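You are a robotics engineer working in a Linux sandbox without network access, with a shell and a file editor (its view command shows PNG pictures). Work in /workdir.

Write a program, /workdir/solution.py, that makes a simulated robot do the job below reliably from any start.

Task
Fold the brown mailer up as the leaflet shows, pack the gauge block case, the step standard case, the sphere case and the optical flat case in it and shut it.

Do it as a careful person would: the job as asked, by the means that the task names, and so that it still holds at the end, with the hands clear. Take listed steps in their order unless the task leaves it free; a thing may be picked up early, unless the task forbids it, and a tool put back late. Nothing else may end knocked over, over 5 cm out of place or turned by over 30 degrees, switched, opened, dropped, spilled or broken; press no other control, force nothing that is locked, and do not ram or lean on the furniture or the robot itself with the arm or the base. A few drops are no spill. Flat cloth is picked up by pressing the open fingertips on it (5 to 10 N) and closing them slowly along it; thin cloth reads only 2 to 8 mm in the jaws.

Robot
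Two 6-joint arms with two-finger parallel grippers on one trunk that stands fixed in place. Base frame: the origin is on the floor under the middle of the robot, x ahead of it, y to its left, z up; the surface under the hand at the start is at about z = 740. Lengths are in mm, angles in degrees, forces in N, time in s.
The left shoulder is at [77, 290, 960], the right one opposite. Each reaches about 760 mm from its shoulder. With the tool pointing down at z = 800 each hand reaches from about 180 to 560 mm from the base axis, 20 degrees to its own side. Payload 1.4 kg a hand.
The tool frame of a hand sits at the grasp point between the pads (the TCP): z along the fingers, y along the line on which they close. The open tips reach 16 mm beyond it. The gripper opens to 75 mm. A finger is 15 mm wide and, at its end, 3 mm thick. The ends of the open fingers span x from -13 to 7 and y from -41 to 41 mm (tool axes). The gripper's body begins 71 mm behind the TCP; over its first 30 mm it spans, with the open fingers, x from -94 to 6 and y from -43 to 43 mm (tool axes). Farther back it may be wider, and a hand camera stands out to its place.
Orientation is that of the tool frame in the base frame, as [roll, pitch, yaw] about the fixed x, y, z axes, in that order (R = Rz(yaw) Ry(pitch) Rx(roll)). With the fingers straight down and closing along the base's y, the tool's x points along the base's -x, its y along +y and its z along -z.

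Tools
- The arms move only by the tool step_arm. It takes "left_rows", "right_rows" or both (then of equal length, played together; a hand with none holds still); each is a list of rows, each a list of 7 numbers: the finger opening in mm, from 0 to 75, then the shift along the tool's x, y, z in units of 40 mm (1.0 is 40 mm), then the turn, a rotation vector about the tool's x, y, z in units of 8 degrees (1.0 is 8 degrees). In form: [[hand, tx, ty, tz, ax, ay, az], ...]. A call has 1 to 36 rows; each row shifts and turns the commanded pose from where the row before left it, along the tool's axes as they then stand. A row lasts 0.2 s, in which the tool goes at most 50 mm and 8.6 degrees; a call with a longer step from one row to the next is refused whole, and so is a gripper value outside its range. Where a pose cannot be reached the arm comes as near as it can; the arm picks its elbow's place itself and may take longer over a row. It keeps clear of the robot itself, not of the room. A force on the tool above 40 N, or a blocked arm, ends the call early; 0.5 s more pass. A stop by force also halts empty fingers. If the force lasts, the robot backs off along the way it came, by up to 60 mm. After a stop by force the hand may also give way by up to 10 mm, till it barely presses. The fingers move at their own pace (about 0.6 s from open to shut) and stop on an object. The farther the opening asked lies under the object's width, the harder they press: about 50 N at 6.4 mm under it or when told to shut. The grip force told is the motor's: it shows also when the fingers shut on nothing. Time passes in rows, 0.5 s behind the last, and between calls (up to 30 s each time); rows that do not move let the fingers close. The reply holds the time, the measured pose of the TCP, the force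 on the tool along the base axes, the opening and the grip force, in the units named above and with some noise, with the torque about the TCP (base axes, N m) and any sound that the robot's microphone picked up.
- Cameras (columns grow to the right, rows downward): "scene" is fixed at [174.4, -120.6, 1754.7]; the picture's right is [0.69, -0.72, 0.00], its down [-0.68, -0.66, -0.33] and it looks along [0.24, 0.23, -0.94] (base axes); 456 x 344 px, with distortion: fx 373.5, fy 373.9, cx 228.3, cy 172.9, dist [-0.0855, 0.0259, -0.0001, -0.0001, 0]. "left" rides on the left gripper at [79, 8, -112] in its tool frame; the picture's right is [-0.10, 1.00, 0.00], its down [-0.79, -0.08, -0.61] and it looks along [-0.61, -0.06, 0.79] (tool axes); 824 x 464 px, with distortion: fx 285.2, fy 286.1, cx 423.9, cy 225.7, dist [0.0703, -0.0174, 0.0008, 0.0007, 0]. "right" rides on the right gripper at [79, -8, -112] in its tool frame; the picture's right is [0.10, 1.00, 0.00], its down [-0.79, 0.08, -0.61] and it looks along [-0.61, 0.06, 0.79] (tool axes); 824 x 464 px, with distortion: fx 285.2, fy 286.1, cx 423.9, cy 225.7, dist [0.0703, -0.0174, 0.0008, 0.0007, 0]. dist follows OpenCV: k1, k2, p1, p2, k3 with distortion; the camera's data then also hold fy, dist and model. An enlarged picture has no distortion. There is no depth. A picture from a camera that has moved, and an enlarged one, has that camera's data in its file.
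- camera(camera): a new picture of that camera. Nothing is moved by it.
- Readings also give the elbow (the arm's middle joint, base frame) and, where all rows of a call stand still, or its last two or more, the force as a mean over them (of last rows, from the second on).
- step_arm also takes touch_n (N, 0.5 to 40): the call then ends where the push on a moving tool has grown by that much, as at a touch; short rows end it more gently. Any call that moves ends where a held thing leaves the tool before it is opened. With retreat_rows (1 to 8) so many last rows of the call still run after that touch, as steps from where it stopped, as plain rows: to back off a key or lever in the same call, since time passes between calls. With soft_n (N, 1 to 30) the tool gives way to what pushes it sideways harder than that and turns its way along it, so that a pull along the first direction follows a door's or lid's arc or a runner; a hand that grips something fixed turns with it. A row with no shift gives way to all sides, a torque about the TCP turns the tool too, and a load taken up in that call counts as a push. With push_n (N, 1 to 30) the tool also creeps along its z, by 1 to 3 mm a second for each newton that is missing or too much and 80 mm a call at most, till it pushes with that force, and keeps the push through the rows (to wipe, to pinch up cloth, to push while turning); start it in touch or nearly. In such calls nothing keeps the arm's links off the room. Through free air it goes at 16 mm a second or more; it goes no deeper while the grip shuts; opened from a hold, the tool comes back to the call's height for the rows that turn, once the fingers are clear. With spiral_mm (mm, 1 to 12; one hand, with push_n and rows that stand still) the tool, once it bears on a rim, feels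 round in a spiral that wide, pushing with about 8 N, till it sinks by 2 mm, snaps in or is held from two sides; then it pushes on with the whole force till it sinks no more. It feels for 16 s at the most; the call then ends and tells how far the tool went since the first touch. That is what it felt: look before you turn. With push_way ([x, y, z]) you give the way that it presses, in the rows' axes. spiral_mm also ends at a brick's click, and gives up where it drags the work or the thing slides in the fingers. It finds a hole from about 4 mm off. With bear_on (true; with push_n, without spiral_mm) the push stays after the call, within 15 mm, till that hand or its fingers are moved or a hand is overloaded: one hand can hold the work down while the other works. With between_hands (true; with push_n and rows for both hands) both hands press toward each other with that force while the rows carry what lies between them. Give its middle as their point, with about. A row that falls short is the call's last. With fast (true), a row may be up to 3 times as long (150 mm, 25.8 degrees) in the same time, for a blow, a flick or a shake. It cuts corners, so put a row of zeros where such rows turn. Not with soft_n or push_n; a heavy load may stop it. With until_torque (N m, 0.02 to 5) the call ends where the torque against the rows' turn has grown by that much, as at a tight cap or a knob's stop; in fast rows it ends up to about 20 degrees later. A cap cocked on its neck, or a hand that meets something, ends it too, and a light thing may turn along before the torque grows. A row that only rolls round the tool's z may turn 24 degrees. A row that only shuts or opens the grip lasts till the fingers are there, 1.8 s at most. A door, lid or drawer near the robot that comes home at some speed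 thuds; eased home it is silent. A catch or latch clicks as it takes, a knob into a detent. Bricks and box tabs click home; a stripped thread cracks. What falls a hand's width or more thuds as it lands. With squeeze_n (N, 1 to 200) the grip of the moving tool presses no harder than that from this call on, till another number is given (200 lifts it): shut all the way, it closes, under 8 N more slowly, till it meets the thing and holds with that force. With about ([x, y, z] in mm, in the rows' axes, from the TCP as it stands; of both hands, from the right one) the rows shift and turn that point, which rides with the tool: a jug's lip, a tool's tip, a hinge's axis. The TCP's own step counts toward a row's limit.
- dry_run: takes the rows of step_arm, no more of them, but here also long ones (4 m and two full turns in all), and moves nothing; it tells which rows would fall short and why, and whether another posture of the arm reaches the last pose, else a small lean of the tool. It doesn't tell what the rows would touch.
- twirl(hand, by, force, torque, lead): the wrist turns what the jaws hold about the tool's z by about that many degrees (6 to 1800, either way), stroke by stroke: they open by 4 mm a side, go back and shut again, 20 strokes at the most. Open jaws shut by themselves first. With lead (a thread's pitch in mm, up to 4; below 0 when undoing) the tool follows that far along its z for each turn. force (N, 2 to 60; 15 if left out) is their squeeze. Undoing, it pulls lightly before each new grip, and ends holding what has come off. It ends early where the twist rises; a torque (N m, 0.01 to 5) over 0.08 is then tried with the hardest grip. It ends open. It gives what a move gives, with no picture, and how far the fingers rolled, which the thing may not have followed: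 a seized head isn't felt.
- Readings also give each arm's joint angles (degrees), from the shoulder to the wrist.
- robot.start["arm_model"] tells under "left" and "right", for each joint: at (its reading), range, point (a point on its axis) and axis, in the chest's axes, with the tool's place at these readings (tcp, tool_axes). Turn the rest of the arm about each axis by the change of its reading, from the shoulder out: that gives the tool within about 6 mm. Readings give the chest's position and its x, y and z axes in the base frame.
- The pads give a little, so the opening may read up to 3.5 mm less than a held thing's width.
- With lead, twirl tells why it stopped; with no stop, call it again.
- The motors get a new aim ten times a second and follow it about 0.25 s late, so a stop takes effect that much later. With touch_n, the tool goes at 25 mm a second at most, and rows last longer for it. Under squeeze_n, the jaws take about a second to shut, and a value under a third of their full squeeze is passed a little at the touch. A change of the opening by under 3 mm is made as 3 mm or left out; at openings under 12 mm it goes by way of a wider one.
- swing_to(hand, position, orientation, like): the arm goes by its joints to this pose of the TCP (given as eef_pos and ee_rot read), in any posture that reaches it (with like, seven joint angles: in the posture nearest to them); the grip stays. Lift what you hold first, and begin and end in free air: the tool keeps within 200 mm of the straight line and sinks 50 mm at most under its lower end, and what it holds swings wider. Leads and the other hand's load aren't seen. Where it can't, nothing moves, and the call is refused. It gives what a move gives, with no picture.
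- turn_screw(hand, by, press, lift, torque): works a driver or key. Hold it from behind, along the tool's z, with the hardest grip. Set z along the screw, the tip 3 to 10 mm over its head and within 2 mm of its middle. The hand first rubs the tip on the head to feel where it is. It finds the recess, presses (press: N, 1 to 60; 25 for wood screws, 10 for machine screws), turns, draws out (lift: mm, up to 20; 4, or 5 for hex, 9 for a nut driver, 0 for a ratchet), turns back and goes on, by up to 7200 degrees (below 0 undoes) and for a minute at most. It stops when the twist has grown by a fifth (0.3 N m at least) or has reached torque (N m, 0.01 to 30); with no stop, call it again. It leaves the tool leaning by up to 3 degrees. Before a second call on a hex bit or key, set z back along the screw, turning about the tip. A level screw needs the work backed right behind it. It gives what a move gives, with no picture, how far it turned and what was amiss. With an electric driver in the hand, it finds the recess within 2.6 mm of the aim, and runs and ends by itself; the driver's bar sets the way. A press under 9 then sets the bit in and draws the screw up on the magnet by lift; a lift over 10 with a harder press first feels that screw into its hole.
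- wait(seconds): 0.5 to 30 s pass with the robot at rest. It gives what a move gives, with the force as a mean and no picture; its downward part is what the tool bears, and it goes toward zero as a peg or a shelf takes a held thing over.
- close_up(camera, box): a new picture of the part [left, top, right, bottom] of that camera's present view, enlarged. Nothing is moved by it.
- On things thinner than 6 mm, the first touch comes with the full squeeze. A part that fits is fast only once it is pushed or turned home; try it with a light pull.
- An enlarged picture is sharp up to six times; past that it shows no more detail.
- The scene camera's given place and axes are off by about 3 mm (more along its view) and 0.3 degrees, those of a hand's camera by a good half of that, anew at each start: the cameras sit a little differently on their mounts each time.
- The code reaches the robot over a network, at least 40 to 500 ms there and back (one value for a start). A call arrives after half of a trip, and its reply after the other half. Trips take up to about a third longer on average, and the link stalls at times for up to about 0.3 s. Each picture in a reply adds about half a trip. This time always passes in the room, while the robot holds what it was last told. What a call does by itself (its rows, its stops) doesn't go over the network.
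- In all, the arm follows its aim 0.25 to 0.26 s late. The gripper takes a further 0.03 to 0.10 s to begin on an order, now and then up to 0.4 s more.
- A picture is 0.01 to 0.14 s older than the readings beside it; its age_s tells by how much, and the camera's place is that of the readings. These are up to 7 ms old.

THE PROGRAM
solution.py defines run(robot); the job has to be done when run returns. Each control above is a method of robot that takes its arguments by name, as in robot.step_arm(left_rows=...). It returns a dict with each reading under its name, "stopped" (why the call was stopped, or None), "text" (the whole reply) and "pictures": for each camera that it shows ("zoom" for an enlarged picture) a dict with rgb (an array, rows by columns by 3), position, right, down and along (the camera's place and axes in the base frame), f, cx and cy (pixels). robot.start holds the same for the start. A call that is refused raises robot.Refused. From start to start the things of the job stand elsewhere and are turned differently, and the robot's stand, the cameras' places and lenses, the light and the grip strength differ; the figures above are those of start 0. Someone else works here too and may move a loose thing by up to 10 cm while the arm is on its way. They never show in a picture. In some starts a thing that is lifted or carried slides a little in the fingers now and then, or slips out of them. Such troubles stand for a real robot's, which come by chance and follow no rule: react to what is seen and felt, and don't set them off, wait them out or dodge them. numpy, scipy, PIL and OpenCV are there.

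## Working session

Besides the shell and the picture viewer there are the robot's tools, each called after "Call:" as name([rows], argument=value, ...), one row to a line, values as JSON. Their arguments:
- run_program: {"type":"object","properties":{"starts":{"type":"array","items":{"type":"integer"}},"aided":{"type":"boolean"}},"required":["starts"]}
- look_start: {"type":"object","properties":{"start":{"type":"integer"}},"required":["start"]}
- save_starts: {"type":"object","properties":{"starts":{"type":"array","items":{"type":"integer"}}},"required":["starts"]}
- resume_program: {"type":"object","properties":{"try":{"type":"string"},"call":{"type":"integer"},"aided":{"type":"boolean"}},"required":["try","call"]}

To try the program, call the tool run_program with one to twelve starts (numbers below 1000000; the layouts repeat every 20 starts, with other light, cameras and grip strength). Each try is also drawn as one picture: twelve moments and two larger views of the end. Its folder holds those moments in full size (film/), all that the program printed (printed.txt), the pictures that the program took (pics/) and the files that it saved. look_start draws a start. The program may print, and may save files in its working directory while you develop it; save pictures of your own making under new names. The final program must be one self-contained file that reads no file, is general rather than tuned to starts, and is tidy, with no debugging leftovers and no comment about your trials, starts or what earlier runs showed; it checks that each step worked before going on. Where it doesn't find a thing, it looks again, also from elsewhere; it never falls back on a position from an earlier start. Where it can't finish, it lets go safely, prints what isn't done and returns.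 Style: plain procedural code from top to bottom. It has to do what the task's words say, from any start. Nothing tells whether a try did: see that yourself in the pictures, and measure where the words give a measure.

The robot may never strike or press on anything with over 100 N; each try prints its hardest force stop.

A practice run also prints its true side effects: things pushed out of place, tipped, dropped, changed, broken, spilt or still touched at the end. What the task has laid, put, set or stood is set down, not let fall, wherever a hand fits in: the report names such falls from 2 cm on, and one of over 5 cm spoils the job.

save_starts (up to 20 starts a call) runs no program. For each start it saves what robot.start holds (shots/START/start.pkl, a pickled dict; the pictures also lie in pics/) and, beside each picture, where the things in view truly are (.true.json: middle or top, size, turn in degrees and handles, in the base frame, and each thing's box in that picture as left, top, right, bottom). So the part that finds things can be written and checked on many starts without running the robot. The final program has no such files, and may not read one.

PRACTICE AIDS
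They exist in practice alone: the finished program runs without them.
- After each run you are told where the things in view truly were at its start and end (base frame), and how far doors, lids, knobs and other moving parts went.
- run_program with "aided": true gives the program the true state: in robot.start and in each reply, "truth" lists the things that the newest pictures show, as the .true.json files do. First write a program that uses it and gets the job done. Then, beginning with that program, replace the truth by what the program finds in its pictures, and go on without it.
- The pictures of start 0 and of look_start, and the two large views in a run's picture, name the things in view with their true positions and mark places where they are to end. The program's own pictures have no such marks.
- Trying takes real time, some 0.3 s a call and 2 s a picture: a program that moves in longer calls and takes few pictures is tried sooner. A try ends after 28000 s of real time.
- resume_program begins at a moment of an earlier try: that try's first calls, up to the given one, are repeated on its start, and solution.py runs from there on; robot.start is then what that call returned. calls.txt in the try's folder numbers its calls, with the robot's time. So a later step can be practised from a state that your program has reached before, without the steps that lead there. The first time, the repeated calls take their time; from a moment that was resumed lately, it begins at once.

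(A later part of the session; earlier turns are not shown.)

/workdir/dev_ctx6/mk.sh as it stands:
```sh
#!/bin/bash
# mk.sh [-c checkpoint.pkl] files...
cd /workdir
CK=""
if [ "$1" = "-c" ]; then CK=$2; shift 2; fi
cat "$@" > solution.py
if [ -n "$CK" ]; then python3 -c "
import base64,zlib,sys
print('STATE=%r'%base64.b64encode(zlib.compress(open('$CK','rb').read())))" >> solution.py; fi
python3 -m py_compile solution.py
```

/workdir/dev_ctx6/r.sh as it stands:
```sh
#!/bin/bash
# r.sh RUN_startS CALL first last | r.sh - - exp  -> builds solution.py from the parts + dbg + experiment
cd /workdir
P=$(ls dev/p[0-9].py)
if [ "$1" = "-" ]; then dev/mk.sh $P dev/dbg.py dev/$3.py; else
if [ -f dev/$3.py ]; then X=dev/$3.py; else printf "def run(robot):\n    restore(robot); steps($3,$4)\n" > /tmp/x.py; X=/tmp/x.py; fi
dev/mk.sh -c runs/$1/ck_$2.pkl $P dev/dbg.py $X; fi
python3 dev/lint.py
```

```bash
cd /workdir; cat dev/dbg.py; cat dev/r.sh; cat dev/mk.sh; ls runs/075_start0; head -c 3000 runs/075_start0/log.txt
```

```text
# ================= development helpers
import pickle, base64, time, zlib, sys, traceback
np.set_printoptions(precision=1, suppress=True, linewidth=200)
SHORT={'front wall':'front','back wall':'back','outer wall':'outer','inner wall':'inner','wall top':'top','lid wing':'wing','tuck flap':'tuck','lid flap':'tuck'}
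RAW=[]; CMDS=[]; LOGF=[]; LOG=[]; AIMS=[]
def log(*a):
    if not LOGF: LOGF.append(open('log.txt','w'))
    print(*a,file=LOGF[0]); LOGF[0].flush()
def truth():
    out={}
    for t in job.reply.get('truth',[]):
        n=t['name'].replace('brown mailer ','')
        for a,b in SHORT.items(): n=n.replace(a,b)
        out[n]=t
    return out
def abbr(k): return k if ' ' not in k else k[0].upper()+''.join(w[:2] if i<len(k.split())-2 else w[:3] for i,w in enumerate(k.split()[1:]))
SEEN={}
def changes():
    out=[]
    for k,v in sorted(truth().items()):
        if 'now' in v: val=np.array([v['now']]); txt='%s=%.0f'%(abbr(k),v['now'])
        elif 'centre' in v and (k=='brown mailer' or k.endswith('case')):
            val=np.r_[v['centre'],v['yaw'],v.get('tilt',0)]; txt='%s(%d,%d,%d,%d%s)'%('M' if k[0]=='b' else k[:2],*v['centre'][:2],v['centre'][2]-740,(v['yaw']+270)%360-180,' t%d'%v['tilt'] if v.get('tilt') else '')
        else: continue
        if np.abs(val-SEEN.get(k,0*val)).max()>1.4: SEEN[k]=val; out.append(txt)
    return ' '.join(out)
def save():
    pickle.dump((job.robot.count,{k:v for k,v in vars(job).items() if k not in ('robot','reply')}),open('ck_%d.pkl'%job.robot.count,'wb'))
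def caller():
    f=sys._getframe(2)
    while f.f_code.co_name in ('go','swing','pinch','<lambda>','work','split','steer'): f=f.f_back
    return f.f_code.co_name
def fmt(v): return '('+','.join('%.0f'%x for x in v)+')'
def status(hand):
    arm=job.arms[hand]; pt=arm.load[3:] if arm.load[3:].any() else TIP; M=getattr(job,'M',np.eye(4))
    T=invert(M)@where(hand); A=invert(M)@arm.aim
    return '%s%s e%s F%s o%.1f'%(hand[0],fmt(carry(T,pt)),fmt(carry(T,pt)-carry(A,pt)),fmt(-M[:3,:3].T@job.reply[hand+'_force']),job.reply[hand+'_opening'])
_move=move
def move(ways,*a,**k):
    r=_move(ways,*a,**k); c=caller()
    if c not in ('settle','calibrate'): log('#%d'%job.robot.count,c,*[status(h) for h in ways],changes())
    return r
_play=play
def play(commands,**k):
    r=_play(commands,**k); CMDS.append((job.robot.count,{h:(a.command,a.adrift) for h,a in job.arms.items()})); return r
_set_grip=set_grip
def set_grip(hand,*a,**k):
    r=_set_grip(hand,*a,**k); log('#%d'%job.robot.count,caller(),'grip',hand[0],job.reply[hand+'_opening'],changes()); return r
_command_for=command_for
def command_for(arm,T,load):
    AIMS.append((job.robot.count,getattr(job,'tag',''),arm is job.arms['left'],T,arm.grip)); return _command_for(arm,T,load)
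_look=look
def look(camera):
    v=_look(camera)
    LOG.append(dict(count=job.robot.count,camera=camera,position=list(v.picture['position']),C=v.C,truth=truth(),tag=caller(),M=getattr(job,'M',None),angles=dict(job.angles),opening=job.reply.get(camera+'_opening'),tints=dict(job.tints),cases=dict(job.cases)))
    return v
def xyz(M): return '(%.1f,%.1f,%.1f)'%(M[0,3],M[1,3],vector_of(M[:3,:3])[2])
_fit_mailer=fit_mailer
def fit_mailer(views,loose):
    t0=time.time(); _fit_mailer(views,loose); t=truth(); m=t.get('brown mailer')
    log('#%d'%job.robot.count,'FIT',xyz(job.M),'true'+fmt((*m['centre'][:2],m['yaw']+90)) if m else '','dis %.3f'%disagreement(views),
        *['%s=%.0f~%.0f%s'%(abbr(k),a,job.doubt[k],'[%.0f]'%t[k]['now'] if k in t else '') for k,a in job.angles.items() if k in job.doubt],'%.1fs'%(time.time()-t0))
_survey=survey
def survey(*a,**k):
    _survey(*a,**k); save()
_glance=glance
def glance(hand):
    M=job.M; r=_glance(hand); log('#%d'%job.robot.count,'GLANCE',xyz(invert(M)@job.M),r); return r
_fit_errors=fit_errors
def fit_errors(arm):
    r=_fit_errors(arm)
    if len(r)>1: log('CALIB',r,'e',arm.errors[:18],'seat',arm.seat[:2,3])
    return r
_fit_case=fit_case
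def fit_case(view,name,*a):
    T,q=_fit_case(view,name,*a); t=truth().get(name)
    if caller()!='spot_case': log('#%d'%job.robot.count,'CASE',name[:6],caller(),T[:3,3],'%.0f tilt %.0f q %.2f'%(vector_of(T[:3,:3])[2],np.degrees(np.arccos(min(1,T[2,2]))),q),t and (t['centre'],t['yaw']+90,t['tilt']))
    return T,q
class Counting:
    def __init__(s,robot,count=0): s.robot=robot; s.start=robot.start; s.Refused=robot.Refused; s.count=count
    def __getattr__(s,name):
        f=getattr(s.robot,name)
        def g(**k):
            s.count+=1; r=f(**k)
            if name=='step_arm': RAW.append((s.count,{k:v for k,v in r.items() if k.startswith(('left_','right_'))},r.get('stopped')))
            if r.get('heard'): log('HEARD',s.count,r['heard'])
            if 'truth' in r and hasattr(job,'reply'): job.reply['truth']=r['truth']
            if r.get('stopped') and 'as was asked' not in r['stopped']: print(' STOPPED',s.count,r['stopped'][:110]); log('STOPPED',s.count,r['stopped'][:200])
            for key in r if not r.get('stopped') else ():
                if not ('joints allow' in key or 'times; it has' in key or 'mean force' in key or key in ('taken','stops so far','heard','t','stopped','text','pictures','truth','chest position','chest axes') or key.split('_')[-1] in ('pos','rot','force','torque','opening','joint angles','elbow')): log('NOTE',s.count,key,':',str(r[key])[:200])
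            return r
        return g
def restore(robot):
    count,state=pickle.loads(zlib.decompress(base64.b64decode(min(globals()['STATES'].items(),key=lambda kv:abs(kv[0]-robot.start['t']))[1])))
    vars(job).update(state)
    if not isinstance(state.get('locked'),dict): job.locked={h+' '+n:a for h in HANDS for n,a in LOCKED_SIDE.items() if job.angles.get(h+' outer',0)>80}; job.angles.update(job.locked)
    job.robot=Counting(robot,count); job.reply=robot.start
def steps(first=0,last=99):
    done=[]
    try:
        for k,(name,step,*args) in list(enumerate(STEPS))[first:last+1]:
            job.tag=name; log('=====',k,name,'call',job.robot.count); done.append('%d@%d'%(k,job.robot.count)); step(*args); save()
        print('DONE',*done)
    except Unfinished as e: print('FAILED',job.robot.count,e,*done)
    except Exception: print('CRASH',job.robot.count,traceback.format_exc()[-700:],*done)
    pickle.dump(LOG,open('views.pkl','wb')); pickle.dump(AIMS,open('aims.pkl','wb')); pickle.dump((RAW,CMDS),open('raw.pkl','wb'))
#!/bin/bash
# r.sh - exp | r.sh RUN:CALL[,RUN:CALL...] first last | r.sh RUN:CALL[,...] exp  -> builds solution.py from the parts + dbg + experiment
cd /workdir
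P=$(ls dev/p[0-9].py)
if [ "$1" = "-" ]; then dev/mk.sh $P dev/dbg.py dev/$2.py; else
if [ -f dev/$2.py ]; then X=dev/$2.py; else printf "def run(robot):\n    restore(robot); steps($2,$3)\n" > /tmp/x.py; X=/tmp/x.py; fi
dev/mk.sh -c $1 $P dev/dbg.py $X; fi
python3 dev/lint.py
#!/bin/bash
# mk.sh [-c RUN:CALL,RUN:CALL] files...
cd /workdir
CK=""
if [ "$1" = "-c" ]; then CK=$2; shift 2; fi
cat "$@" > solution.py
if [ -n "$CK" ]; then python3 -c "
import base64,zlib,sys
S={}
for item in '$CK'.split(','):
    run,call=item.split(':')
    t=[float(l.split()[1]) for l in open('runs/%s/calls.txt'%run) if l.split()[0]==call][0]
    S[t]=base64.b64encode(zlib.compress(open('runs/%s/ck_%s.pkl'%(run,call),'rb').read()))
print('STATES=%r'%S)" >> solution.py; fi
python3 -m py_compile solution.py
aims.pkl
calls.txt
ck_122.pkl
ck_193.pkl
ck_224.pkl
ck_240.pkl
ck_254.pkl
ck_281.pkl
ck_292.pkl
ck_305.pkl
ck_316.pkl
ck_336.pkl
ck_348.pkl
ck_367.pkl
ck_383.pkl
ck_444.pkl
ck_493.pkl
ck_503.pkl
ck_52.pkl
ck_520.pkl
ck_538.pkl
ck_555.pkl
ck_572.pkl
ck_590.pkl
ck_607.pkl
ck_64.pkl
ck_75.pkl
film
film.png
log.txt
pics
printed.txt
raw.pkl
solution.py
views.pkl
===== 0 finding the mailer call 0
#1 find_blank l(302,303,970) e(2,3,1) F(-0,0,-1) o0.0 r(302,-303,967) e(2,-3,-2) F(-0,-1,0) o0.0 M(403,18,1,-2) ga(297,298,10,4) op(372,-298,9,8) sp(566,-237,12,-174) st(411,315,9,-117)
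#4 FIT (400.6,18.5,-2.5) true(403,18,-2) dis 0.003 0.2s
CALIB [0.2 0.7 0.7 0.2 1.3 0.7 0.7 0.8 0.9 0.3 0.9] e [ 0.1  0.2  0.  -2.   0.1  0.2  2.4 -0.1 -1.7 -0.  -0.2 -0.   3.1 -0.9 -5.2  0.   1.7 -0.1] seat [0.3 1.3]
CALIB [0.5 0.5 0.9 0.2 1.3 0.4 0.7 0.5 0.8 0.8 1.3] e [ 0.8 -0.3  0.1 -1.8  2.1 -1.9  1.  -0.  -1.8  0.  -0.3 -0.5  5.5 -4.5 -3.  -0.3  1.1  0.1] seat [ 0.7 -1.6]
#51 find_blank l(-114,274,232) e(-2,-3,3) F(-0,1,0) o0.0 
#52 FIT (399.9,18.7,-2.4) true(403,18,-2) dis 0.001 0.8s
===== 1 bringing the mailer into reach call 52
#53 view_table l(-123,215,229) e(-2,-2,-0) F(-0,-0,-0) o0.0 r(-100,-263,229) e(-0,-0,-1) F(-1,1,-0) o0.0 
#56 view_table l(-14,329,228) e(-1,-2,-1) F(2,-1,0) o0.0 r(16,-368,229) e(-2,-0,0) F(-0,0,0) o0.0 
#59 view_table l(63,172,230) e(-3,-2,0) F(3,-1,1) o0.0 r(85,-204,229) e(2,1,-0) F(1,1,1) o0.0 
#62 survey l(-39,213,205) e(0,-0,0) F(-2,0,-0) o0.0 r(-19,-215,205) e(2,1,-0) F(-0,1,-0) o0.0 
#64 FIT (399.0,18.9,-2.4) true(403,18,-2) dis 0.001 0.3s
#65 hold l(0,175,15) e(0,-0,-1) F(0,0,-0) o70.2 
#66 hold l(1,179,3) e(1,-1,0) F(1,0,-3) o70.2 
#67 hold l(1,180,4) e(1,0,1) F(1,-0,-11) o70.2 
#68 hold r(2,-173,15) e(0,1,-0) F(1,1,-1) o69.7 
#69 hold r(-0,-177,3) e(-0,1,-0) F(-1,0,-6) o69.7 
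#70 hold r(0,-178,4) e(0,0,1) F(-1,0,-9) o69.7 
#71 drag l(-73,135,3) e(1,4,0) F(0,-0,-8) o70.4 r(-40,-223,3) e(4,2,-0) F(1,-2,-6) o69.5 M(348,-20,2,3)
#72 lift l(-6,177,102) e(2,1,-1) F(-0,-0,2) o70.2 r(-4,-181,103) e(0,1,-0) F(0,-0,1) o69.7 
#73 survey l(-27,216,205) e(-0,-1,0) F(-0,-0,0) o0.0 r(-43,-215,203) e(-0,0,-1) F(1,-1,0) o0.0 
#75 FIT (343.6,-19.7,2.6) true(348,-20,3) dis 0.002 0.5s
#76 find_blank l(-33,323,229) e(1,2,-0) F(0,-1,0) o0.0 r(-62,-277,227) e(-1,1,-2) F(1,0,1) o0.0 
CALIB [0.6 0.2 0.8 0.4 1.  0.3 0.7 0.8 0.4 1. ] e [ 0.1  0.2 -0.1 -1.9 -0.1  0.2  2.3 -0.3 -1.6 -0.1 -0.1  0.   4.  -0.9 -5.1  0.1  1.9 -0.2] seat [0.3 1.5]
CALIB [0.7 1.2 0.8 0.7 1.1 0.5 0.5 1.3 0.9 0.6 1.1] e [ 0.8 -0.2  0.1 -2.   2.1 -2.   0.7 -0.3 -2.8  0.1 -0.3 -0.4  6.9 -4.2 -3.3 -0.3  1.2  0.2] seat [ 1.  -1.7]
#121 find_blank l(-35,322,230) e(-1,0,1) F(-0,-1,0) o0.0 
#122 FIT (341.6,-20.7,2.6) true(348,-20,3) dis 0.001 0.2s
===== 2 making room call 122
#123 view_table l(-45,261,228) e(2,-2,-2) F(1,-0,1) o0.0 r(-70,-216,230) e(-1,1,1) F(0,0,1) o0.0 
#126 view_table l(73,372,229) e(2,5,0) F(1,-0,0) o0.0 r(38,-333,228) e(-1,-1,-0) F(1,0,-0) o0.0 
#129 view_table l(134,204,228) e(-1,-0,-0) F(2,-0,0) o0.0 r(116,-175,228) e(-2,1,-1) F(1,0,2) o0.0 
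#132 pick_case l(76,331,95) e(-2,1,-1) F(1,-0,0) o75.0 
#133 CASE step s pick_case [407.4 316.1 740. ] 63 tilt 0 q 0.73 ([411.0, 315.0, 749.0], 243.0, 0)
#134 pick_case l(78,332,32) e(-1,-0,1) F(1,-0,-0) o68.0 
#136 pick_case l(79,334,5) e(-0,2,-1) F(1,0,-0) o68.0 
#137 pick_case grip l 
```

```bash
cd /workdir; sed -n '/===== 6/,$p' runs/075_start0/log.txt | cut -c1-260 | head -150
```

```text
===== 6 the right side wall call 367
#368 hold l(-14,35,16) e(0,2,2) F(0,-1,-1) o0.0 
#370 hold l(-14,32,3) e(-0,-1,0) F(0,1,-2) o0.0 
#371 hold l(-13,33,4) e(1,-0,1) F(2,-2,-17) o0.0 
#372 square_walls r(-40,-199,129) e(-0,1,-1) F(-1,0,0) o0.0 
#373 nudge_back r(112,-47,183) e(-2,3,-0) F(-4,-0,-2) o75.0 
#374 nudge_back r(-2,-49,183) e(13,1,-0) F(-3,1,0) o75.0 back=92 lid=6 tuck=-2
#375 nudge_back r(27,-168,199) e(-3,2,-1) F(1,-0,1) o75.0 back=82 lid=1
#376 square_walls r(-40,-199,131) e(-0,1,1) F(-1,1,-0) o75.0 
#377 nudge_front r(-92,-63,39) e(-2,2,1) F(-1,-0,-1) o0.0 
#378 nudge_front r(-58,-62,41) e(3,3,3) F(1,-0,0) o0.0 front=91
#379 nudge_front r(-97,-62,109) e(-2,3,-1) F(-0,0,1) o0.0 front=82
#380 lift l(-14,32,101) e(0,-1,-2) F(0,-0,0) o0.0 M(417,-6,1,0)
#381 survey l(-35,216,202) e(0,-0,-2) F(1,-1,1) o0.0 r(-31,-214,204) e(-1,1,-1) F(0,-0,-0) o0.0 
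#383 FIT (412.5,-5.1,-0.1) true(417,-6,0) dis 0.001 front=80~0 back=82~0 Rfrear=109~4[94] Rbaear=91~1[89] Lfrear=109~4[88] Lbaear=86~1[84] 0.6s
#384 hold l(-15,31,15) e(-1,-2,1) F(-0,-0,0) o0.0 
#386 hold l(-13,32,3) e(1,-1,0) F(-0,-0,-5) o0.0 
#387 hold l(-15,31,4) e(-1,-2,1) F(4,-4,-23) o0.0 
#388 pry r(-7,-176,52) e(-1,3,-1) F(-0,1,-1) o75.0 
#389 GLANCE (0.6,0.4,-0.1) True
#390 pry r(-6,-174,18) e(-1,3,1) F(3,-0,-0) o75.0 
#392 pry r(-8,-215,2) e(0,-1,2) F(2,-0,-5) o74.8 
#393 pry r(-11,-183,52) e(-3,-23,-6) F(-0,5,-5) o75.0 Rinn=29 Rtop=27
#395 catch_side r(-12,-230,24) e(-0,0,-1) F(-2,0,-1) o75.0 Rinn=12 Rtop=10
#396 catch_side r(-24,-228,6) e(-2,0,-2) F(1,1,-1) o49.9 
#399 catch_side r(-20,-187,9) e(2,-2,2) F(0,0,0) o49.9 
#400 catch_side r(-24,-180,41) e(-2,-4,-3) F(-1,-0,1) o49.9 Rinn=17 Rout=11 Rtop=17
#401 catch_side r(-22,-180,44) e(-0,-8,-5) F(1,2,0) o2.4 M(419,-5,1,0) Rinn=11 Rout=15 Rtop=14
#402 crease_outer r(-21,-98,104) e(1,-2,7) F(3,4,-2) o2.4 Rinn=-2 Rout=82 Rtop=5
#404 crease_outer r(-19,-156,79) e(3,-7,4) F(2,2,-4) o2.4 Rinn=0 Rout=44 Rtop=10
#405 crease_outer grip r 75.0 
#406 crease_top r(-23,-128,42) e(-1,-3,-0) F(2,1,-1) o75.0 
#408 crease_top r(-20,-125,43) e(2,-0,1) F(-0,2,-1) o2.4 Rinn=-2 Rout=50 Rtop=6
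#409 crease_top r(-19,-111,53) e(3,13,9) F(1,-1,-2) o2.9 Rout=70 Rtop=19
#410 crease_top r(-19,-142,24) e(3,0,3) F(-0,-0,-3) o2.6 Rinn=4 Rout=20 Rtop=74
#411 crease_top r(-19,-145,8) e(3,1,4) F(1,1,-8) o2.2 Rinn=7 Rout=4 Rtop=102
#413 crease_top r(-18,-134,118) e(0,1,3) F(1,1,0) o25.3 M(421,-6,1,1) Rinn=4 Rtop=60
#414 roll_side r(-18,-89,79) e(-0,1,1) F(0,1,0) o55.2 Rinn=7 Rout=54 Rtop=81
#415 roll_side r(-18,-112,44) e(0,4,4) F(0,1,-0) o50.4 Rout=64
#416 roll_side r(-18,-97,48) e(0,3,2) F(0,2,-1) o42.2 Rinn=6 Rout=83 Rtop=68
#417 roll_side r(-18,-90,50) e(-0,-0,4) F(1,3,-3) o35.4 Rbaear=96 Rfrear=98 Rout=91 Rtop=62
#418 roll_side r(-17,-90,43) e(1,-0,6) F(2,6,-8) o28.6 Rbaear=104 Rfrear=108 Rinn=17 Rtop=78
STOPPED 419 stopped in row 3 (right hand): the held thing left the tool; the commanded pose is now the measured one
#419 roll_side r(-11,-78,52) e(0,0,0) F(-0,2,-1) o28.4 Rbaear=97 Rfrear=102 Rinn=38 Rtop=73
#420 roll_side l(-13,29,4) e(2,-4,1) F(0,-3,-23) o0.0 Rinn=36
STOPPED 421 stopped in row 3 (right hand): the held thing left the tool; the commanded pose is now the measured one
#421 roll_side r(-7,-77,45) e(0,0,0) F(-1,1,1) o28.2 M(424,-6,2,1) Rfrear=95 Rinn=55 Rtop=75
#422 roll_side l(-12,29,4) e(3,-4,1) F(-1,-2,-19) o0.0 Rbaear=95 Rinn=54 Rtop=77
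#423 roll_side r(-11,-89,36) e(7,0,8) F(0,4,-10) o28.2 Rbaear=96 Rinn=57
#424 roll_side r(-12,-89,19) e(6,1,3) F(-1,3,-3) o24.4 Rbaear=94 Rinn=85
#425 lock_side r(-11,-85,19) e(7,0,4) F(-1,1,-0) o8.6 Rbaear=90 Rfrear=90 Rinn=112 Rtop=68
#426 lock_side r(-12,-84,18) e(6,1,3) F(1,1,4) o8.6 
#427 lock_side r(-11,-84,19) e(7,0,4) F(-1,2,-2) o8.6 
#428 lock_side r(-11,-84,19) e(7,0,4) F(-2,0,-2) o9.0 
#429 lock_side r(-11,-86,19) e(7,-1,4) F(-1,1,-18) o9.2 Rinn=104 Rtop=76
#430 lock_side r(-11,-85,17) e(7,-0,2) F(-0,-0,0) o9.2 Rinn=102 Rtop=78
#431 lock_side r(-11,-85,17) e(7,-1,2) F(1,1,-1) o8.6 
#432 lock_side r(-12,-85,17) e(6,-0,2) F(-1,-0,5) o8.6 
#433 lock_side r(-11,-85,17) e(7,-1,2) F(-1,0,-1) o8.6 
#434 lock_side r(-12,-85,17) e(6,-1,2) F(-1,-0,1) o9.0 
HEARD 435 click, click
#435 lock_side r(-13,-88,14) e(5,-3,-1) F(1,-1,-21) o9.2 back=87 front=87 Rinn=99 Rtop=81
#436 lock_side r(-13,-85,14) e(5,0,-1) F(-2,1,2) o9.2 
#437 fold_side grip r 30.1 Rout=90
#438 lift r(-18,-84,116) e(0,1,1) F(0,-0,0) o30.1 
#439 lift l(-20,35,94) e(-5,3,-9) F(0,1,1) o0.0 M(422,-5,1,0)
#440 survey l(-33,215,200) e(2,-1,-4) F(2,0,-0) o0.0 r(-36,-215,205) e(-3,1,-0) F(0,-0,-0) o0.0 
#444 FIT (417.7,-4.7,0.4) true(422,-5,0) dis 0.000 back=88~0 Rout=90~0[90] front=89~0 Rfrear=109~4[90] Rbaear=91~4 Lfrear=109~4[88] Lbaear=90~2[84] Rtop=82~4[81] Rinn=98~4[98] 0.6s
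===== 7 the left side wall call 444
#445 hold r(-14,-34,14) e(-1,-1,-0) F(-1,-0,-1) o0.0 
#446 hold r(-14,-34,4) e(0,-1,1) F(1,1,-4) o0.0 
#447 hold r(-14,-34,5) e(0,-1,2) F(4,4,-25) o0.0 
#448 pry l(-11,178,51) e(-1,-1,-0) F(-0,-1,-1) o74.6 
#449 GLANCE (0.0,-0.8,-0.0) True
#450 pry l(-11,175,16) e(-1,-2,0) F(1,1,0) o74.6 
#453 pry l(-7,213,1) e(1,-1,1) F(-0,0,-4) o74.6 
#454 pry l(-10,169,51) e(-2,9,-6) F(-2,-3,-1) o74.8 Linn=29 Ltop=39
#456 catch_side l(-10,231,27) e(2,1,2) F(-0,-0,-1) o74.6 Linn=11 Lout=6 Ltop=17
#457 catch_side l(-21,228,9) e(1,-0,1) F(-0,-0,-1) o49.5 
#461 catch_side l(-23,187,7) e(-1,2,0) F(-2,-1,-0) o49.5 
#462 catch_side l(-23,180,40) e(-1,4,-5) F(-1,1,1) o49.5 Lout=13
STOPPED 463 stopped in row 3 (right hand): the force on the tool passed its limit at 40 N (the readings are from after the stop); the commanded pose is now the measured one
#463 catch_side l(-17,174,54) e(0,0,0) F(-1,-1,1) o2.2 M(426,-10,6,0 t3) Linn=9
#464 crease_outer l(-21,94,102) e(1,-3,5) F(0,-2,1) o2.2 back=88 M(426,-25,3,0 t1) Linn=4 Ltop=13
#466 crease_outer l(-20,148,77) e(2,-2,2) F(-2,2,1) o2.2 M(424,-20,5,-1 t2) Linn=5 Lout=34
#467 crease_outer grip l 74.8 M(424,-20,1,-1)
#468 crease_top l(-26,125,42) e(-4,-0,-0) F(0,-0,0) o74.8 
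#472 crease_top l(-22,124,44) e(0,-1,2) F(1,1,-0) o2.2 M(425,-24,2,0 t1)
#473 crease_top l(-20,121,50) e(2,-3,5) F(2,-2,-1) o2.4 M(427,-17,2,0) Linn=18 Lout=42 Ltop=29
#474 crease_top l(-19,141,26) e(3,-2,4) F(0,1,-2) o2.4 M(427,-12,2,0) Linn=38 Lout=15 Ltop=44
#475 crease_top l(-21,142,9) e(1,-4,5) F(-0,2,-6) o2.2 Linn=80 Lout=-0 Ltop=31
#477 crease_top l(-19,135,119) e(-1,0,4) F(3,-1,1) o25.1 M(427,-16,1,0) Linn=47
#478 roll_side l(-20,87,81) e(-2,-3,3) F(1,-0,-1) o55.0 M(431,-30,1,1) Lout=15 Ltop=21
#479 roll_side l(-21,110,45) e(-3,-6,5) F(2,-1,-1) o50.2 M(431,-48,1,2)
#480 roll_side l(-23,94,49) e(-5,-6,3) F(1,-0,-1) o42.0 M(431,-62,1,3) Lout=17
#481 roll_side l(-20,83,52) e(-2,-7,6) F(1,0,0) o35.2 M(433,-72,1,3)
#482 roll_side l(-28,87,34) e(-10,-2,-3) F(1,0,-0) o31.0 
#483 roll_side l(-32,88,21) e(-14,-1,-7) F(1,-1,0) o28.2 
#484 roll_side l(-25,79,13) e(-7,-10,-3) F(2,-2,-1) o25.3 M(432,-77,1,2) Lout=15 Ltop=22
#485 lock_side l(-18,71,20) e(-0,-13,5) F(0,2,0) o2.6 M(429,-81,2,-1 t1) Linn=14 Lout=17 Ltop=58
#486 fold_side grip l 29.7 Linn=30 Ltop=29
#487 lift l(-19,85,121) e(-1,-0,6) F(-1,-2,1) o29.7 
#488 lift r(-9,-34,100) e(-5,-4,-10) F(-0,-0,2) o0.0 
#489 survey l(-33,219,208) e(-0,3,3) F(1,0,1) o0.0 r(-35,-215,203) e(-4,-0,-2) F(-1,0,-0) o0.0 
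#493 FIT (425.4,-82.1,-1.5) true(429,-82,-2) dis 0.000 Lout=16~0 Ltop=51~5 Linn=6~5[30] front=89~0[88] back=89~0 Lfrear=109~4 Lbaear=90~2 0.7s
#494 grip_wall r(-24,-85,45) e(-1,0,-0) F(-0,0,-1) o36.1 
#495 grip_wall grip r 8.8 M(429,-83,2,-1)
#496 grip_wall r(-27,-86,42) e(-0,-1,0) F(0,1,-14) o8.8 
#497 shove r(-45,-5,42) e(-1,-1,-0) F(1,1,1) o8.8 M(412,-2,2,0) front=88
#498 let_go_wall r(-28,-86,42) e(-1,-1,-0) F(-0,0,1) o8.8 
#499 let_go_wall grip r 35.6 
#500 lift r(-26,-85,140) e(1,0,-2) F(0,-0,1) o35.6 
#501 survey l(-34,215,204) e(-0,-1,-1) F(-1,1,-1) o0.0 r(-37,-217,204) e(-2,-0,-1) F(1,1,0) o0.0 
#503 FIT (408.7,-0.2,-0.1) true(412,-2,0) dis 0.000 Lout=16~0[16] Ltop=50~2[29] Linn=6~3[30] front=90~0 back=89~0 Lfrear=109~4[87] Lbaear=90~2 0.3s
#504 hold r(-13,-34,14) e(1,-1,-0) F(-1,0,-1) o0.0 
#505 hold r(-14,-34,4) e(0,-1,1) F(2,1,-5) o0.0 
#506 hold r(-14,-34,5) e(0,-1,2) F(2,5,-24) o0.0 
#507 roll_side l(-21,93,75) e(-3,3,-3) F(2,-3,-1) o54.8 Linn=58 Lout=21 Ltop=47
#508 roll_side l(-21,126,39) e(-3,10,-1) F(3,-7,-6) o49.9 Linn=63 Lout=25 Ltop=66
#509 roll_side l(-21,122,38) e(-3,22,-8) F(4,-12,-8) o42.2 Linn=25 Ltop=103
#510 roll_side l(-20,118,39) e(-2,28,-7) F(6,-15,-11) o35.9 Lfrear=94 Linn=14 Ltop=112
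#511 roll_side l(-23,101,23) e(-5,11,-14) F(1,-1,-1) o30.8 M(414,-3,1,-1) Lbaear=101 Lfrear=109 Linn=54 Lout=10
#512 roll_side l(-25,90,23) e(-7,0,-5) F(1,-3,-2) o27.7 Lfrear=138 Linn=61 Lout=12
#513 roll_side l(-20,80,13) e(-2,-10,-3) F(-2,0,-1) o24.9 Lfrear=160 Linn=65
#514 lock_side l(-13,80,16) e(5,-4,1) F(-1,0,0) o0.0 Lbaear=84 Lfrear=134 Linn=37 Lout=14 Ltop=62
#515 fold_side grip l 29.9 Lfrear=150
#516 lift l(-17,86,114) e(1,1,-1) F(-1,1,0) o29.9 Lfrear=92
#517 lift r(-14,-34,100) e(0,-1,-3) F(-1,1,2) o0.0 
#518 survey l(-36,218,204) e(-2,2,-0) F(1,-1,-1) o0.0 r(-36,-217,204) e(-2,-1,-1) F(-0,-1,0) o0.0 
#520 FIT (410.9,-2.0,-0.7) true(414,-3,-1) dis 0.000 Lout=13~0 Ltop=80~5[61] Linn=17~5[36] front=89~0 back=89~0 Lfrear=109~4[91] Lbaear=90~3 0.9s
#521 hold r(-12,-32,15) e(2,1,1) F(-0,-1,-0) o0.0 
#523 hold r(-16,-34,4) e(-2,-1,1) F(0,1,-5) o0.0 
#524 hold r(-15,-34,5) e(-1,-1,2) F(2,5,-24) o0.0 
#525 roll_side l(-22,87,76) e(-4,-3,-2) F(3,-1,-0) o55.4 Linn=42 Lout=16 Ltop=76
#526 roll_side l(-22,120,40) e(-4,4,-0) F(4,-6,-5) o50.6 Linn=36 Lout=21 Ltop=93
#527 roll_side l(-21,100,45) e(-3,0,-1) F(2,-1,-1) o41.6 Lfrear=102 Linn=46 Lout=23
#528 roll_side l(-18,87,46) e(-0,-2,0) F(1,-1,-1) o34.5 Lbaear=104 Lfrear=104 Linn=51
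#529 roll_side l(-19,87,36) e(-1,-3,-1) F(1,-1,-1) o30.6 Lbaear=99 Lfrear=99 Linn=57 Lout=15
#530 roll_side l(-21,86,23) e(-3,-4,-5) F(1,-1,-1) o27.5 Linn=63 Lout=10
#531 roll_side l(-21,83,10) e(-3,-7,-6) F(1,-1,-1) o24.6 Lfrear=101 Linn=66 Lout=11
#532 lock_side l(-21,84,10) e(-3,-1,-5) F(-0,1,1) o2.2 Lbaear=87 Lfrear=92 Linn=90 Lout=-0
#533 fold_side grip l 29.9 Linn=88
#534 lift l(-19,84,117) e(-1,-1,2) F(-0,0,-0) o30.1 M(415,-1,1,-1) Linn=48
#535 lift r(-13,-33,98) e(1,-0,-5) F(0,-0,1) o0.0 
#536 survey l(-38,219,205) e(-1,3,0) F(0,-0,0) o0.0 r(-34,-216,201) e(-2,1,-3) F(1,0,-0) o0.0 Ltop=63
#538 FIT (412.0,-0.4,-0.7) true(415,-1,-1) dis 0.000 Lout=6~1 Ltop=75~3[63] Linn=38~3[48] front=89~0 back=89~0 Lfrear=109~4[91] Lbaear=91~3 0.8s
#539 hold r(-14,-33,13) e(0,-0,-1) F(0,1,-2) o0.0 
#540 hold r(-16,-33,4) e(-2,0,1) F(3,3,-7) o0.0 
#541 hold r(-16,-33,5) e(-2,-0,2) F(2,5,-24) o0.0 
#542 roll_side l(-21,89,75) e(-3,-1,-3) F(2,-0,-1) o55.0 Lout=10 Ltop=67
```

```bash
cd /workdir; sed -n '/===== 6/,$p' runs/075_start5/log.txt | cut -c1-260 | head -130; grep -B6 -A3 'STOPPED 322' runs/075_start5/log.txt | cut -c1-250
```

```text
===== 6 the right side wall call 439
#440 hold l(-16,33,12) e(-2,0,-2) F(-1,-0,-0) o0.0 
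#442 hold l(-12,32,4) e(2,-1,1) F(0,1,-2) o0.0 
#443 hold l(-11,33,4) e(3,-0,1) F(0,1,-15) o0.0 
#444 square_walls r(-38,-200,132) e(2,-0,2) F(-3,-1,-0) o0.0 
#445 nudge_back r(119,-51,183) e(-2,-1,-0) F(2,0,1) o74.9 
#446 nudge_back r(-1,-51,183) e(14,-1,0) F(-1,0,1) o74.9 back=92 lid=4
#447 nudge_back r(31,-169,201) e(1,1,1) F(-1,0,-0) o74.9 back=81 lid=1
#448 square_walls r(-40,-200,130) e(-0,-0,0) F(-2,0,-1) o74.9 
#449 nudge_front r(-90,-66,34) e(0,-1,-4) F(0,0,-1) o0.0 
#450 nudge_front r(-58,-64,38) e(3,1,0) F(1,0,1) o0.0 front=92
#451 nudge_front r(-96,-66,111) e(-1,-1,1) F(-1,0,1) o0.0 front=82
#452 lift l(-12,32,104) e(2,-1,1) F(1,-0,-0) o0.0 
#453 survey l(-36,215,205) e(2,-0,1) F(1,0,-0) o0.0 r(-28,-216,204) e(-1,-1,-1) F(1,-0,0) o0.0 
#455 FIT (406.5,-7.1,-1.4) true(400,-12,-1) dis 0.000 front=82~0 back=82~0 Rfrear=108~4[92] Rbaear=92~1[89] Lfrear=109~4[92] Lbaear=90~2[87] 0.7s
#456 hold l(-11,33,14) e(3,-0,0) F(1,-0,-1) o0.0 
#458 hold l(-14,33,4) e(0,-0,1) F(1,0,-4) o0.0 
#459 hold l(-14,33,4) e(0,0,1) F(-0,-4,-20) o0.0 
#460 pry r(-6,-180,52) e(-0,-1,-1) F(0,-0,-0) o74.5 
#461 GLANCE (-1.1,-0.6,-0.0) True
#462 pry r(-4,-177,18) e(1,0,0) F(1,-1,-1) o74.5 
#465 pry r(-9,-214,-0) e(-1,0,-0) F(0,-0,-4) o74.5 
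#466 pry r(-12,-177,54) e(-4,-17,-3) F(-0,5,-6) o74.9 Rinn=36 Rtop=27
#468 catch_side r(-15,-230,25) e(-3,-0,-0) F(-0,-0,-0) o74.5 Rinn=17 Rtop=9
#469 catch_side r(-23,-227,8) e(-1,1,0) F(-1,0,-1) o49.5 
#473 catch_side r(-21,-185,8) e(1,-0,1) F(-0,-0,-1) o49.5 
#474 catch_side r(-23,-178,42) e(-1,-1,-2) F(-1,0,2) o49.5 Rinn=22 Rout=11 Rtop=15
#475 catch_side r(-21,-177,45) e(1,-6,-4) F(1,2,0) o2.3 M(402,-10,1,-1) Rinn=16 Rout=15 Rtop=11
#476 crease_outer r(-21,-96,104) e(1,0,7) F(0,4,-2) o2.3 Rinn=0 Rout=82 Rtop=4
#478 crease_outer r(-19,-156,77) e(3,-7,2) F(2,4,-4) o2.3 Rinn=5 Rout=41 Rtop=9
#479 crease_outer grip r 74.9 
#480 crease_top r(-21,-126,43) e(1,-1,0) F(-1,0,1) o74.9 
#483 crease_top r(-22,-126,41) e(-0,-1,-1) F(0,1,-1) o2.3 Rinn=0 Rout=46
#484 crease_top r(-21,-112,51) e(1,12,7) F(2,0,-4) o2.7 Rout=65 Rtop=23
#485 crease_top r(-21,-140,24) e(1,3,3) F(-1,-1,-2) o3.1 Rout=23 Rtop=76
#486 crease_top r(-21,-143,3) e(1,4,-1) F(-1,1,-7) o2.3 Rout=0 Rtop=109
#488 crease_top r(-19,-132,117) e(-1,3,2) F(1,1,1) o25.4 Rinn=10 Rtop=64
#489 roll_side r(-20,-89,79) e(-2,1,1) F(-1,0,0) o55.4 Rinn=13 Rout=45 Rtop=83
#490 roll_side r(-19,-129,39) e(-1,-13,-1) F(4,10,-11) o50.7 Rinn=10 Rout=38 Rtop=99
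#491 roll_side r(-18,-129,37) e(-0,-29,-9) F(5,15,-11) o42.1 Rout=35 Rtop=106
#492 roll_side r(-14,-125,35) e(4,-36,-11) F(4,14,-10) o35.9 back=80 M(405,-5,1,1) Rinn=6 Rout=31 Rtop=114
#493 roll_side r(-12,-124,34) e(6,-35,-3) F(4,17,-16) o31.6 Rbaear=92 Rinn=1 Rtop=119
#494 roll_side r(-10,-113,43) e(8,-23,15) F(8,14,-21) o26.9 back=85 M(406,-3,1,2) front=86 Rbaear=146 Rfrear=148 Rinn=-4 Rout=42 Rtop=125
#495 roll_side r(-25,-90,13) e(-7,0,-3) F(2,3,-2) o24.2 back=77 front=70 Rbaear=109 Rfrear=152 Rinn=20 Rout=5 Rtop=152
#496 lock_side r(-19,-82,16) e(-1,3,1) F(-1,-1,-0) o0.0 front=67 Rfrear=123 Rout=8 Rtop=150
#497 fold_side grip r 30.0 Rfrear=138 Rtop=149
#498 lift r(-17,-85,115) e(1,-1,0) F(-0,0,1) o30.0 Rbaear=89 Rfrear=93 Rinn=9
#499 lift l(-11,35,104) e(2,2,1) F(-1,0,1) o0.0 Rtop=86
#500 survey l(-39,215,204) e(1,-0,-1) F(2,0,0) o0.0 r(-29,-218,204) e(-0,-1,-0) F(1,-0,1) o0.0 
#502 FIT (412.8,0.4,1.7) true(406,-4,2) dis 0.000 Rout=19~1 Rtop=64~4[86] Rinn=35~4[9] front=67~0 back=77~0 Rfrear=107~4[92] Rbaear=91~2 Lfrear=109~4[92] Lbaear=90~1[87] 1.0s
#503 hold l(-14,33,15) e(-0,-0,1) F(1,-1,-1) o0.0 
#504 hold l(-14,33,4) e(-0,0,1) F(0,-1,-3) o0.0 
#505 hold l(-13,34,4) e(1,1,1) F(-0,0,-14) o0.0 
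#506 square_walls r(-40,-202,133) e(2,1,4) F(-0,0,-0) o0.0 
#507 nudge_back r(97,-53,180) e(-1,-0,1) F(-2,0,1) o74.5 
#508 nudge_back r(-4,-55,181) e(11,-2,1) F(-0,-0,1) o74.9 back=92 lid=6
#509 nudge_back r(29,-170,198) e(-1,2,1) F(0,0,-0) o74.5 back=81 lid=1
#510 square_walls r(-41,-204,129) e(0,-1,0) F(-3,-1,-0) o74.5 
#511 nudge_front r(-90,-66,37) e(1,1,2) F(-1,-1,-0) o0.0 Rout=21
#512 nudge_front r(-58,-64,41) e(3,1,3) F(3,1,0) o0.0 front=92
#513 nudge_front r(-96,-65,111) e(-1,0,1) F(-1,-0,1) o0.0 front=82
#514 lift l(-14,33,104) e(-0,-0,1) F(-1,1,0) o0.0 
#515 survey l(-30,219,204) e(-2,2,-0) F(0,-0,1) o0.0 r(-37,-215,204) e(-1,-1,-1) F(1,-0,1) o0.0 
#517 FIT (413.0,-0.2,1.5) true(406,-4,2) dis 0.000 front=82~0 back=82~0 Rout=19~0[21] Rtop=62~2[86] Rinn=36~2[9] Rfrear=107~4[92] Rbaear=92~3 Lfrear=109~4[92] Lbaear=91~2[87] 0.5s
#518 hold l(-13,34,14) e(1,1,0) F(-0,0,-1) o0.0 
#519 hold l(-14,34,4) e(-0,1,1) F(-1,-1,-4) o0.0 
#520 hold l(-14,35,4) e(-0,2,1) F(1,-4,-23) o0.0 
#521 roll_side r(-21,-88,79) e(-3,2,1) F(2,2,-2) o55.4 M(406,-5,1,2) Rout=24 Rtop=95
#522 roll_side r(-20,-120,43) e(-2,-4,3) F(3,6,-6) o50.3 Rbaear=91 Rinn=6 Rout=30 Rtop=115
#523 roll_side r(-20,-115,45) e(-2,-15,-1) F(5,11,-11) o42.5 Rbaear=103 Rfrear=102 Rinn=-2 Rout=35 Rtop=122
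#524 roll_side r(-18,-109,47) e(-0,-20,1) F(7,13,-13) o34.7 M(407,-3,1,2) Rbaear=118 Rfrear=118 Rinn=-10 Rout=39 Rtop=128
#525 roll_side r(-16,-107,46) e(2,-17,9) F(8,17,-22) o30.8 Rbaear=122 Rfrear=122 Rinn=-18 Rout=41 Rtop=135
#526 roll_side r(-15,-104,47) e(3,-14,19) F(8,12,-25) o28.5 back=85 front=85 Rbaear=142 Rfrear=144 Rinn=-14 Rout=43 Rtop=132
#527 roll_side r(-27,-90,12) e(-9,-0,-4) F(0,3,-3) o25.4 back=75 front=71 Rbaear=113 Rfrear=151 Rinn=18 Rout=8 Rtop=156
#528 lock_side r(-21,-85,14) e(-3,0,-1) F(-0,0,-1) o0.0 front=69 Rbaear=115 Rfrear=123 Rinn=15 Rout=11
#529 fold_side grip r 30.0 Rbaear=113 Rfrear=138
#530 lift r(-17,-86,116) e(1,-1,1) F(1,1,-1) o30.0 Rbaear=90 Rfrear=93 Rinn=3
#531 lift l(-14,34,104) e(0,1,1) F(-0,-1,1) o0.0 Rtop=92
#532 survey l(-29,219,204) e(0,2,-0) F(0,-0,0) o0.0 r(-41,-215,204) e(-2,0,-0) F(1,1,1) o0.0 Rout=22
#534 FIT (414.2,2.2,2.6) true(408,-2,3) dis 0.000 Rout=20~1[22] Rtop=60~4[92] Rinn=39~4[3] front=70~0 back=74~0 Rfrear=107~4[92] Rbaear=92~2 Lfrear=109~4[92] Lbaear=90~1[87] 1.0s
#535 hold l(-15,33,15) e(-1,-0,1) F(1,-1,0) o0.0 
#536 hold l(-14,34,4) e(-0,1,1) F(1,-0,-3) o0.0 
#537 hold l(-14,34,4) e(0,1,1) F(1,-1,-16) o0.0 
#538 square_walls r(-42,-203,129) e(-0,0,0) F(1,-0,0) o0.0 
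#539 nudge_back r(104,-52,182) e(-2,0,2) F(1,0,0) o74.9 
#540 nudge_back r(-4,-54,179) e(11,-1,-1) F(-2,-1,0) o74.9 back=92 lid=6 tuck=-2
#541 nudge_back r(30,-173,194) e(0,-0,-2) F(-2,0,-0) o74.9 back=81 lid=1
#542 square_walls r(-41,-202,129) e(0,1,1) F(-1,0,-0) o74.9 
#543 nudge_front r(-91,-66,36) e(0,1,0) F(0,1,-0) o0.0 
#544 nudge_front r(-57,-63,40) e(4,2,2) F(1,0,0) o0.0 front=92
#545 nudge_front r(-95,-66,112) e(-0,-1,2) F(-1,0,1) o0.0 front=82
#546 lift l(-13,34,105) e(1,1,2) F(1,-1,1) o0.0 
#547 survey l(-28,218,207) e(-3,-0,2) F(1,-1,-0) o0.0 r(-40,-215,205) e(-1,-2,-0) F(1,0,1) o0.0 
#549 FIT (414.7,2.2,2.6) true(408,-3,3) dis 0.000 front=82~0 back=82~0 Rout=19~0[22] Rtop=60~2[92] Rinn=39~2[3] Rfrear=107~4[92] Rbaear=93~3 Lfrear=109~4[92] Lbaear=91~1[87] 0.5s
#550 hold l(-15,33,16) e(-1,0,2) F(0,1,-1) o0.0 
#551 hold l(-15,34,4) e(-1,1,1) F(0,0,-3) o0.0 
#552 hold l(-15,35,4) e(-1,2,1) F(2,-3,-22) o0.0 
#553 roll_side r(-21,-87,79) e(-3,3,1) F(-0,0,0) o54.6 Rout=26 Rtop=102
#554 roll_side r(-21,-121,42) e(-3,-5,2) F(2,6,-7) o50.7 Rinn=-2 Rout=31 Rtop=121
#555 roll_side r(-20,-115,45) e(-2,-15,-1) F(5,11,-10) o41.7 Rbaear=103 Rfrear=102 Rinn=-9 Rout=36 Rtop=127
#556 roll_side r(-19,-110,47) e(-1,-20,1) F(8,16,-16) o35.1 M(409,-2,1,3) Rbaear=120 Rfrear=121 Rinn=-13 Rout=42 Rtop=130
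#557 roll_side r(-17,-108,46) e(1,-18,9) F(8,16,-21) o31.2 Rfrear=122 Rinn=-20 Rtop=136
#558 roll_side r(-16,-106,47) e(2,-16,19) F(9,13,-25) o28.5 back=85 M(410,0,1,4) front=86 Rbaear=142 Rfrear=143 Rinn=-14 Rout=45 Rtop=131
#559 roll_side r(-28,-91,11) e(-10,-1,-5) F(0,1,-2) o24.6 back=74 front=71 Rbaear=112 Rfrear=151 Rinn=19 Rout=6 Rtop=155
#560 lock_side r(-20,-85,14) e(-2,-1,-1) F(-1,0,-0) o0.0 front=69 Rbaear=117 Rfrear=124 Rinn=16 Rout=12
#561 fold_side grip r 30.0 Rbaear=106 Rfrear=138 Rinn=12 Rout=5
#562 lift r(-17,-85,115) e(1,-0,0) F(2,1,1) o30.0 Rbaear=90 Rfrear=93 Rinn=3
#563 lift l(-12,33,103) e(2,0,-0) F(0,0,0) o0.0 
#564 survey l(-25,220,204) e(-0,2,-0) F(0,-0,2) o0.0 r(-43,-215,203) e(1,-1,-1) F(1,0,0) o0.0 Rout=22 Rtop=93
#566 FIT (416.6,3.3,3.7) true(410,-1,4) dis 0.000 Rout=20~0[22] Rtop=59~3[93] Rinn=41~3[3] front=70~0 back=74~0 Rfrear=106~4[93] Rbaear=92~2 Lfrear=109~4[92] Lbaear=90~1[87] 1.2s
#567 hold l(-14,34,16) e(-0,1,2) F(0,-1,0) o0.0 
#569 hold l(-14,32,4) e(-0,-1,1) F(0,-1,-3) o0.0 
#570 hold l(-13,33,4) e(1,0,1) F(1,-2,-16) o0.0 
#571 square_walls r(-40,-205,130) e(2,-1,1) F(2,-1,-0) o0.0 
#572 nudge_back r(104,-53,177) e(-2,-0,-2) F(2,1,1) o74.9 
#573 nudge_back r(-4,-53,180) e(11,-1,1) F(-1,-0,1) o74.9 back=92 lid=6
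#574 nudge_back r(31,-172,198) e(1,-0,1) F(-2,1,-0) o74.9 back=81 lid=1
#575 square_walls r(-41,-205,129) e(1,-2,0) F(-1,0,0) o74.9 
#576 nudge_front r(-90,-67,37) e(1,0,1) F(0,-1,-1) o0.0 
#577 nudge_front r(-58,-64,39) e(3,1,1) F(1,-1,-1) o0.0 front=92
#578 nudge_front r(-95,-64,111) e(-0,1,1) F(0,0,2) o0.0 front=82
#579 lift l(-14,31,102) e(-0,-2,-1) F(-1,-0,1) o0.0 M(410,-2,1,4)
#580 survey l(-20,220,202) e(1,2,-3) F(1,-0,1) o0.0 r(-44,-213,205) e(-1,-0,-0) F(1,-0,2) o0.0 
#582 FIT (417.0,2.9,3.4) true(410,-2,4) dis 0.000 front=83~0 back=82~0 Rout=19~0[22] Rtop=60~2[93] Rinn=41~2[3] Rfrear=106~4[93] Rbaear=92~3 Lfrear=109~4[92] Lbaear=90~1[87] 0.6s
#583 hold l(-15,33,12) e(-1,0,-2) F(-0,0,-1) o0.0 
#585 hold l(-13,32,5) e(1,-1,2) F(-1,0,-2) o0.0 
#586 hold l(-13,32,4) e(1,-1,1) F(1,-3,-20) o0.0 
#587 roll_side r(-20,-89,78) e(-2,1,-0) F(0,1,-0) o55.4 Rout=25 Rtop=100
#588 roll_side r(-19,-122,41) e(-1,-6,1) F(4,7,-6) o50.3 Rinn=-3 Rout=30 Rtop=123
#589 roll_side r(-19,-117,44) e(-1,-17,-2) F(5,11,-8) o42.5 Rbaear=101 Rfrear=101 Rinn=-9 Rout=35 Rtop=127
#312 GLANCE (1.4,-2.0,-0.0) True
#313 pry l(-81,101,17) e(1,-2,1) F(0,-2,-1) o74.5 
#316 pry l(-75,140,2) e(2,-0,2) F(-1,0,-6) o74.5 
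#317 pry l(-77,116,37) e(-0,3,-3) F(2,-4,-0) o74.9 Lfrear=53
#319 start_wall l(-75,150,62) e(2,0,2) F(-1,0,1) o74.5 Lfrear=35
#320 grip_ear l(-77,175,4) e(2,0,1) F(-1,-1,-2) o35.5 
STOPPED 322 stopped in row 5 (left hand): the force on the tool passed its limit at 40 N (the readings are from after the stop); the commanded pose is now the measured one
#322 grip_ear l(-77,147,13) e(0,0,0) F(-0,-0,-1) o35.5 Lfrear=24
#323 grip_ear grip l 0.0 Lfrear=27
#324 lift r(-79,-67,99) e(-4,-4,-6) F(-0,-0,1) o0.0 
```

```bash
cd /workdir; grep -B3 -A1 'STOPPED' runs/075_start{1,3,14,18}/log.txt | grep -v 'left the tool' | cut -c10-230 | grep -B3 -A1 -E 'STOPPED' | head -80
```

```text
start18/log.txt-#526 catch_side l(-24,229,7) e(-2,1,-1) F(1,1,-1) o50.0 
start18/log.txt-#530 catch_side l(-21,185,8) e(1,0,1) F(1,-1,-1) o50.0 
start18/log.txt-#531 catch_side l(-22,177,43) e(0,0,-2) F(0,-0,0) o50.0 Lout=13 Ltop=24
start18/log.txt:STOPPED 532 stopped in row 3 (right hand): the force on the tool passed its limit at 40 N (the readings are from after the stop); the commanded pose is now the measured one
start18/log.txt-#532 catch_side l(-16,175,52) e(0,0,0) F(-1,0,2) o2.4 M(415,-18,5,-1 t2) Linn=2
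--
start18/log.txt-#791 crease_tuck r(40,-33,165) e(4,1,5) F(-2,-1,-5) o21.0 
start18/log.txt-#792 crease_tuck r(40,-33,165) e(4,1,5) F(1,-1,-6) o21.0 
start18/log.txt-#793 crease_tuck r(41,-31,164) e(4,3,9) F(-1,-2,-7) o26.9 lid=-3 tuck=92
start18/log.txt:STOPPED 794 stopped in row 2 (right hand): the arm was blocked; the commanded pose is now the measured one
start18/log.txt-#794 crease_tuck r(36,-28,160) e(0,0,0) F(1,-0,1) o26.2 M(414,-8,2,1) ga(394,22,14,1) lid=-1 op(393,-46,12,2) sp(440,-39,16,-178) st(440,21,13,-179) tuck=72
start18/log.txt:STOPPED 795 stopped in row 4 (right hand): the arm was blocked; the commanded pose is now the measured one
start18/log.txt-#795 crease_tuck r(37,-27,161) e(0,0,0) F(-0,0,-0) o26.2 ga(392,22,13,1)
start18/log.txt:STOPPED 796 stopped in row 5 (right hand): the arm was blocked; the commanded pose is now the measured one
start18/log.txt-#796 crease_tuck r(37,-26,161) e(0,0,0) F(-0,-0,0) o30.1 
start18/log.txt:STOPPED 797 stopped in row 5 (right hand): the arm was blocked; the commanded pose is now the measured one
start18/log.txt-#797 crease_tuck r(37,-27,159) e(0,0,0) F(-0,0,0) o30.1 
start18/log.txt:STOPPED 798 stopped in row 5 (right hand): the arm was blocked; the commanded pose is now the measured one
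start18/log.txt-#798 crease_tuck r(37,-26,161) e(0,0,0) F(-0,-0,1) o30.1 
```

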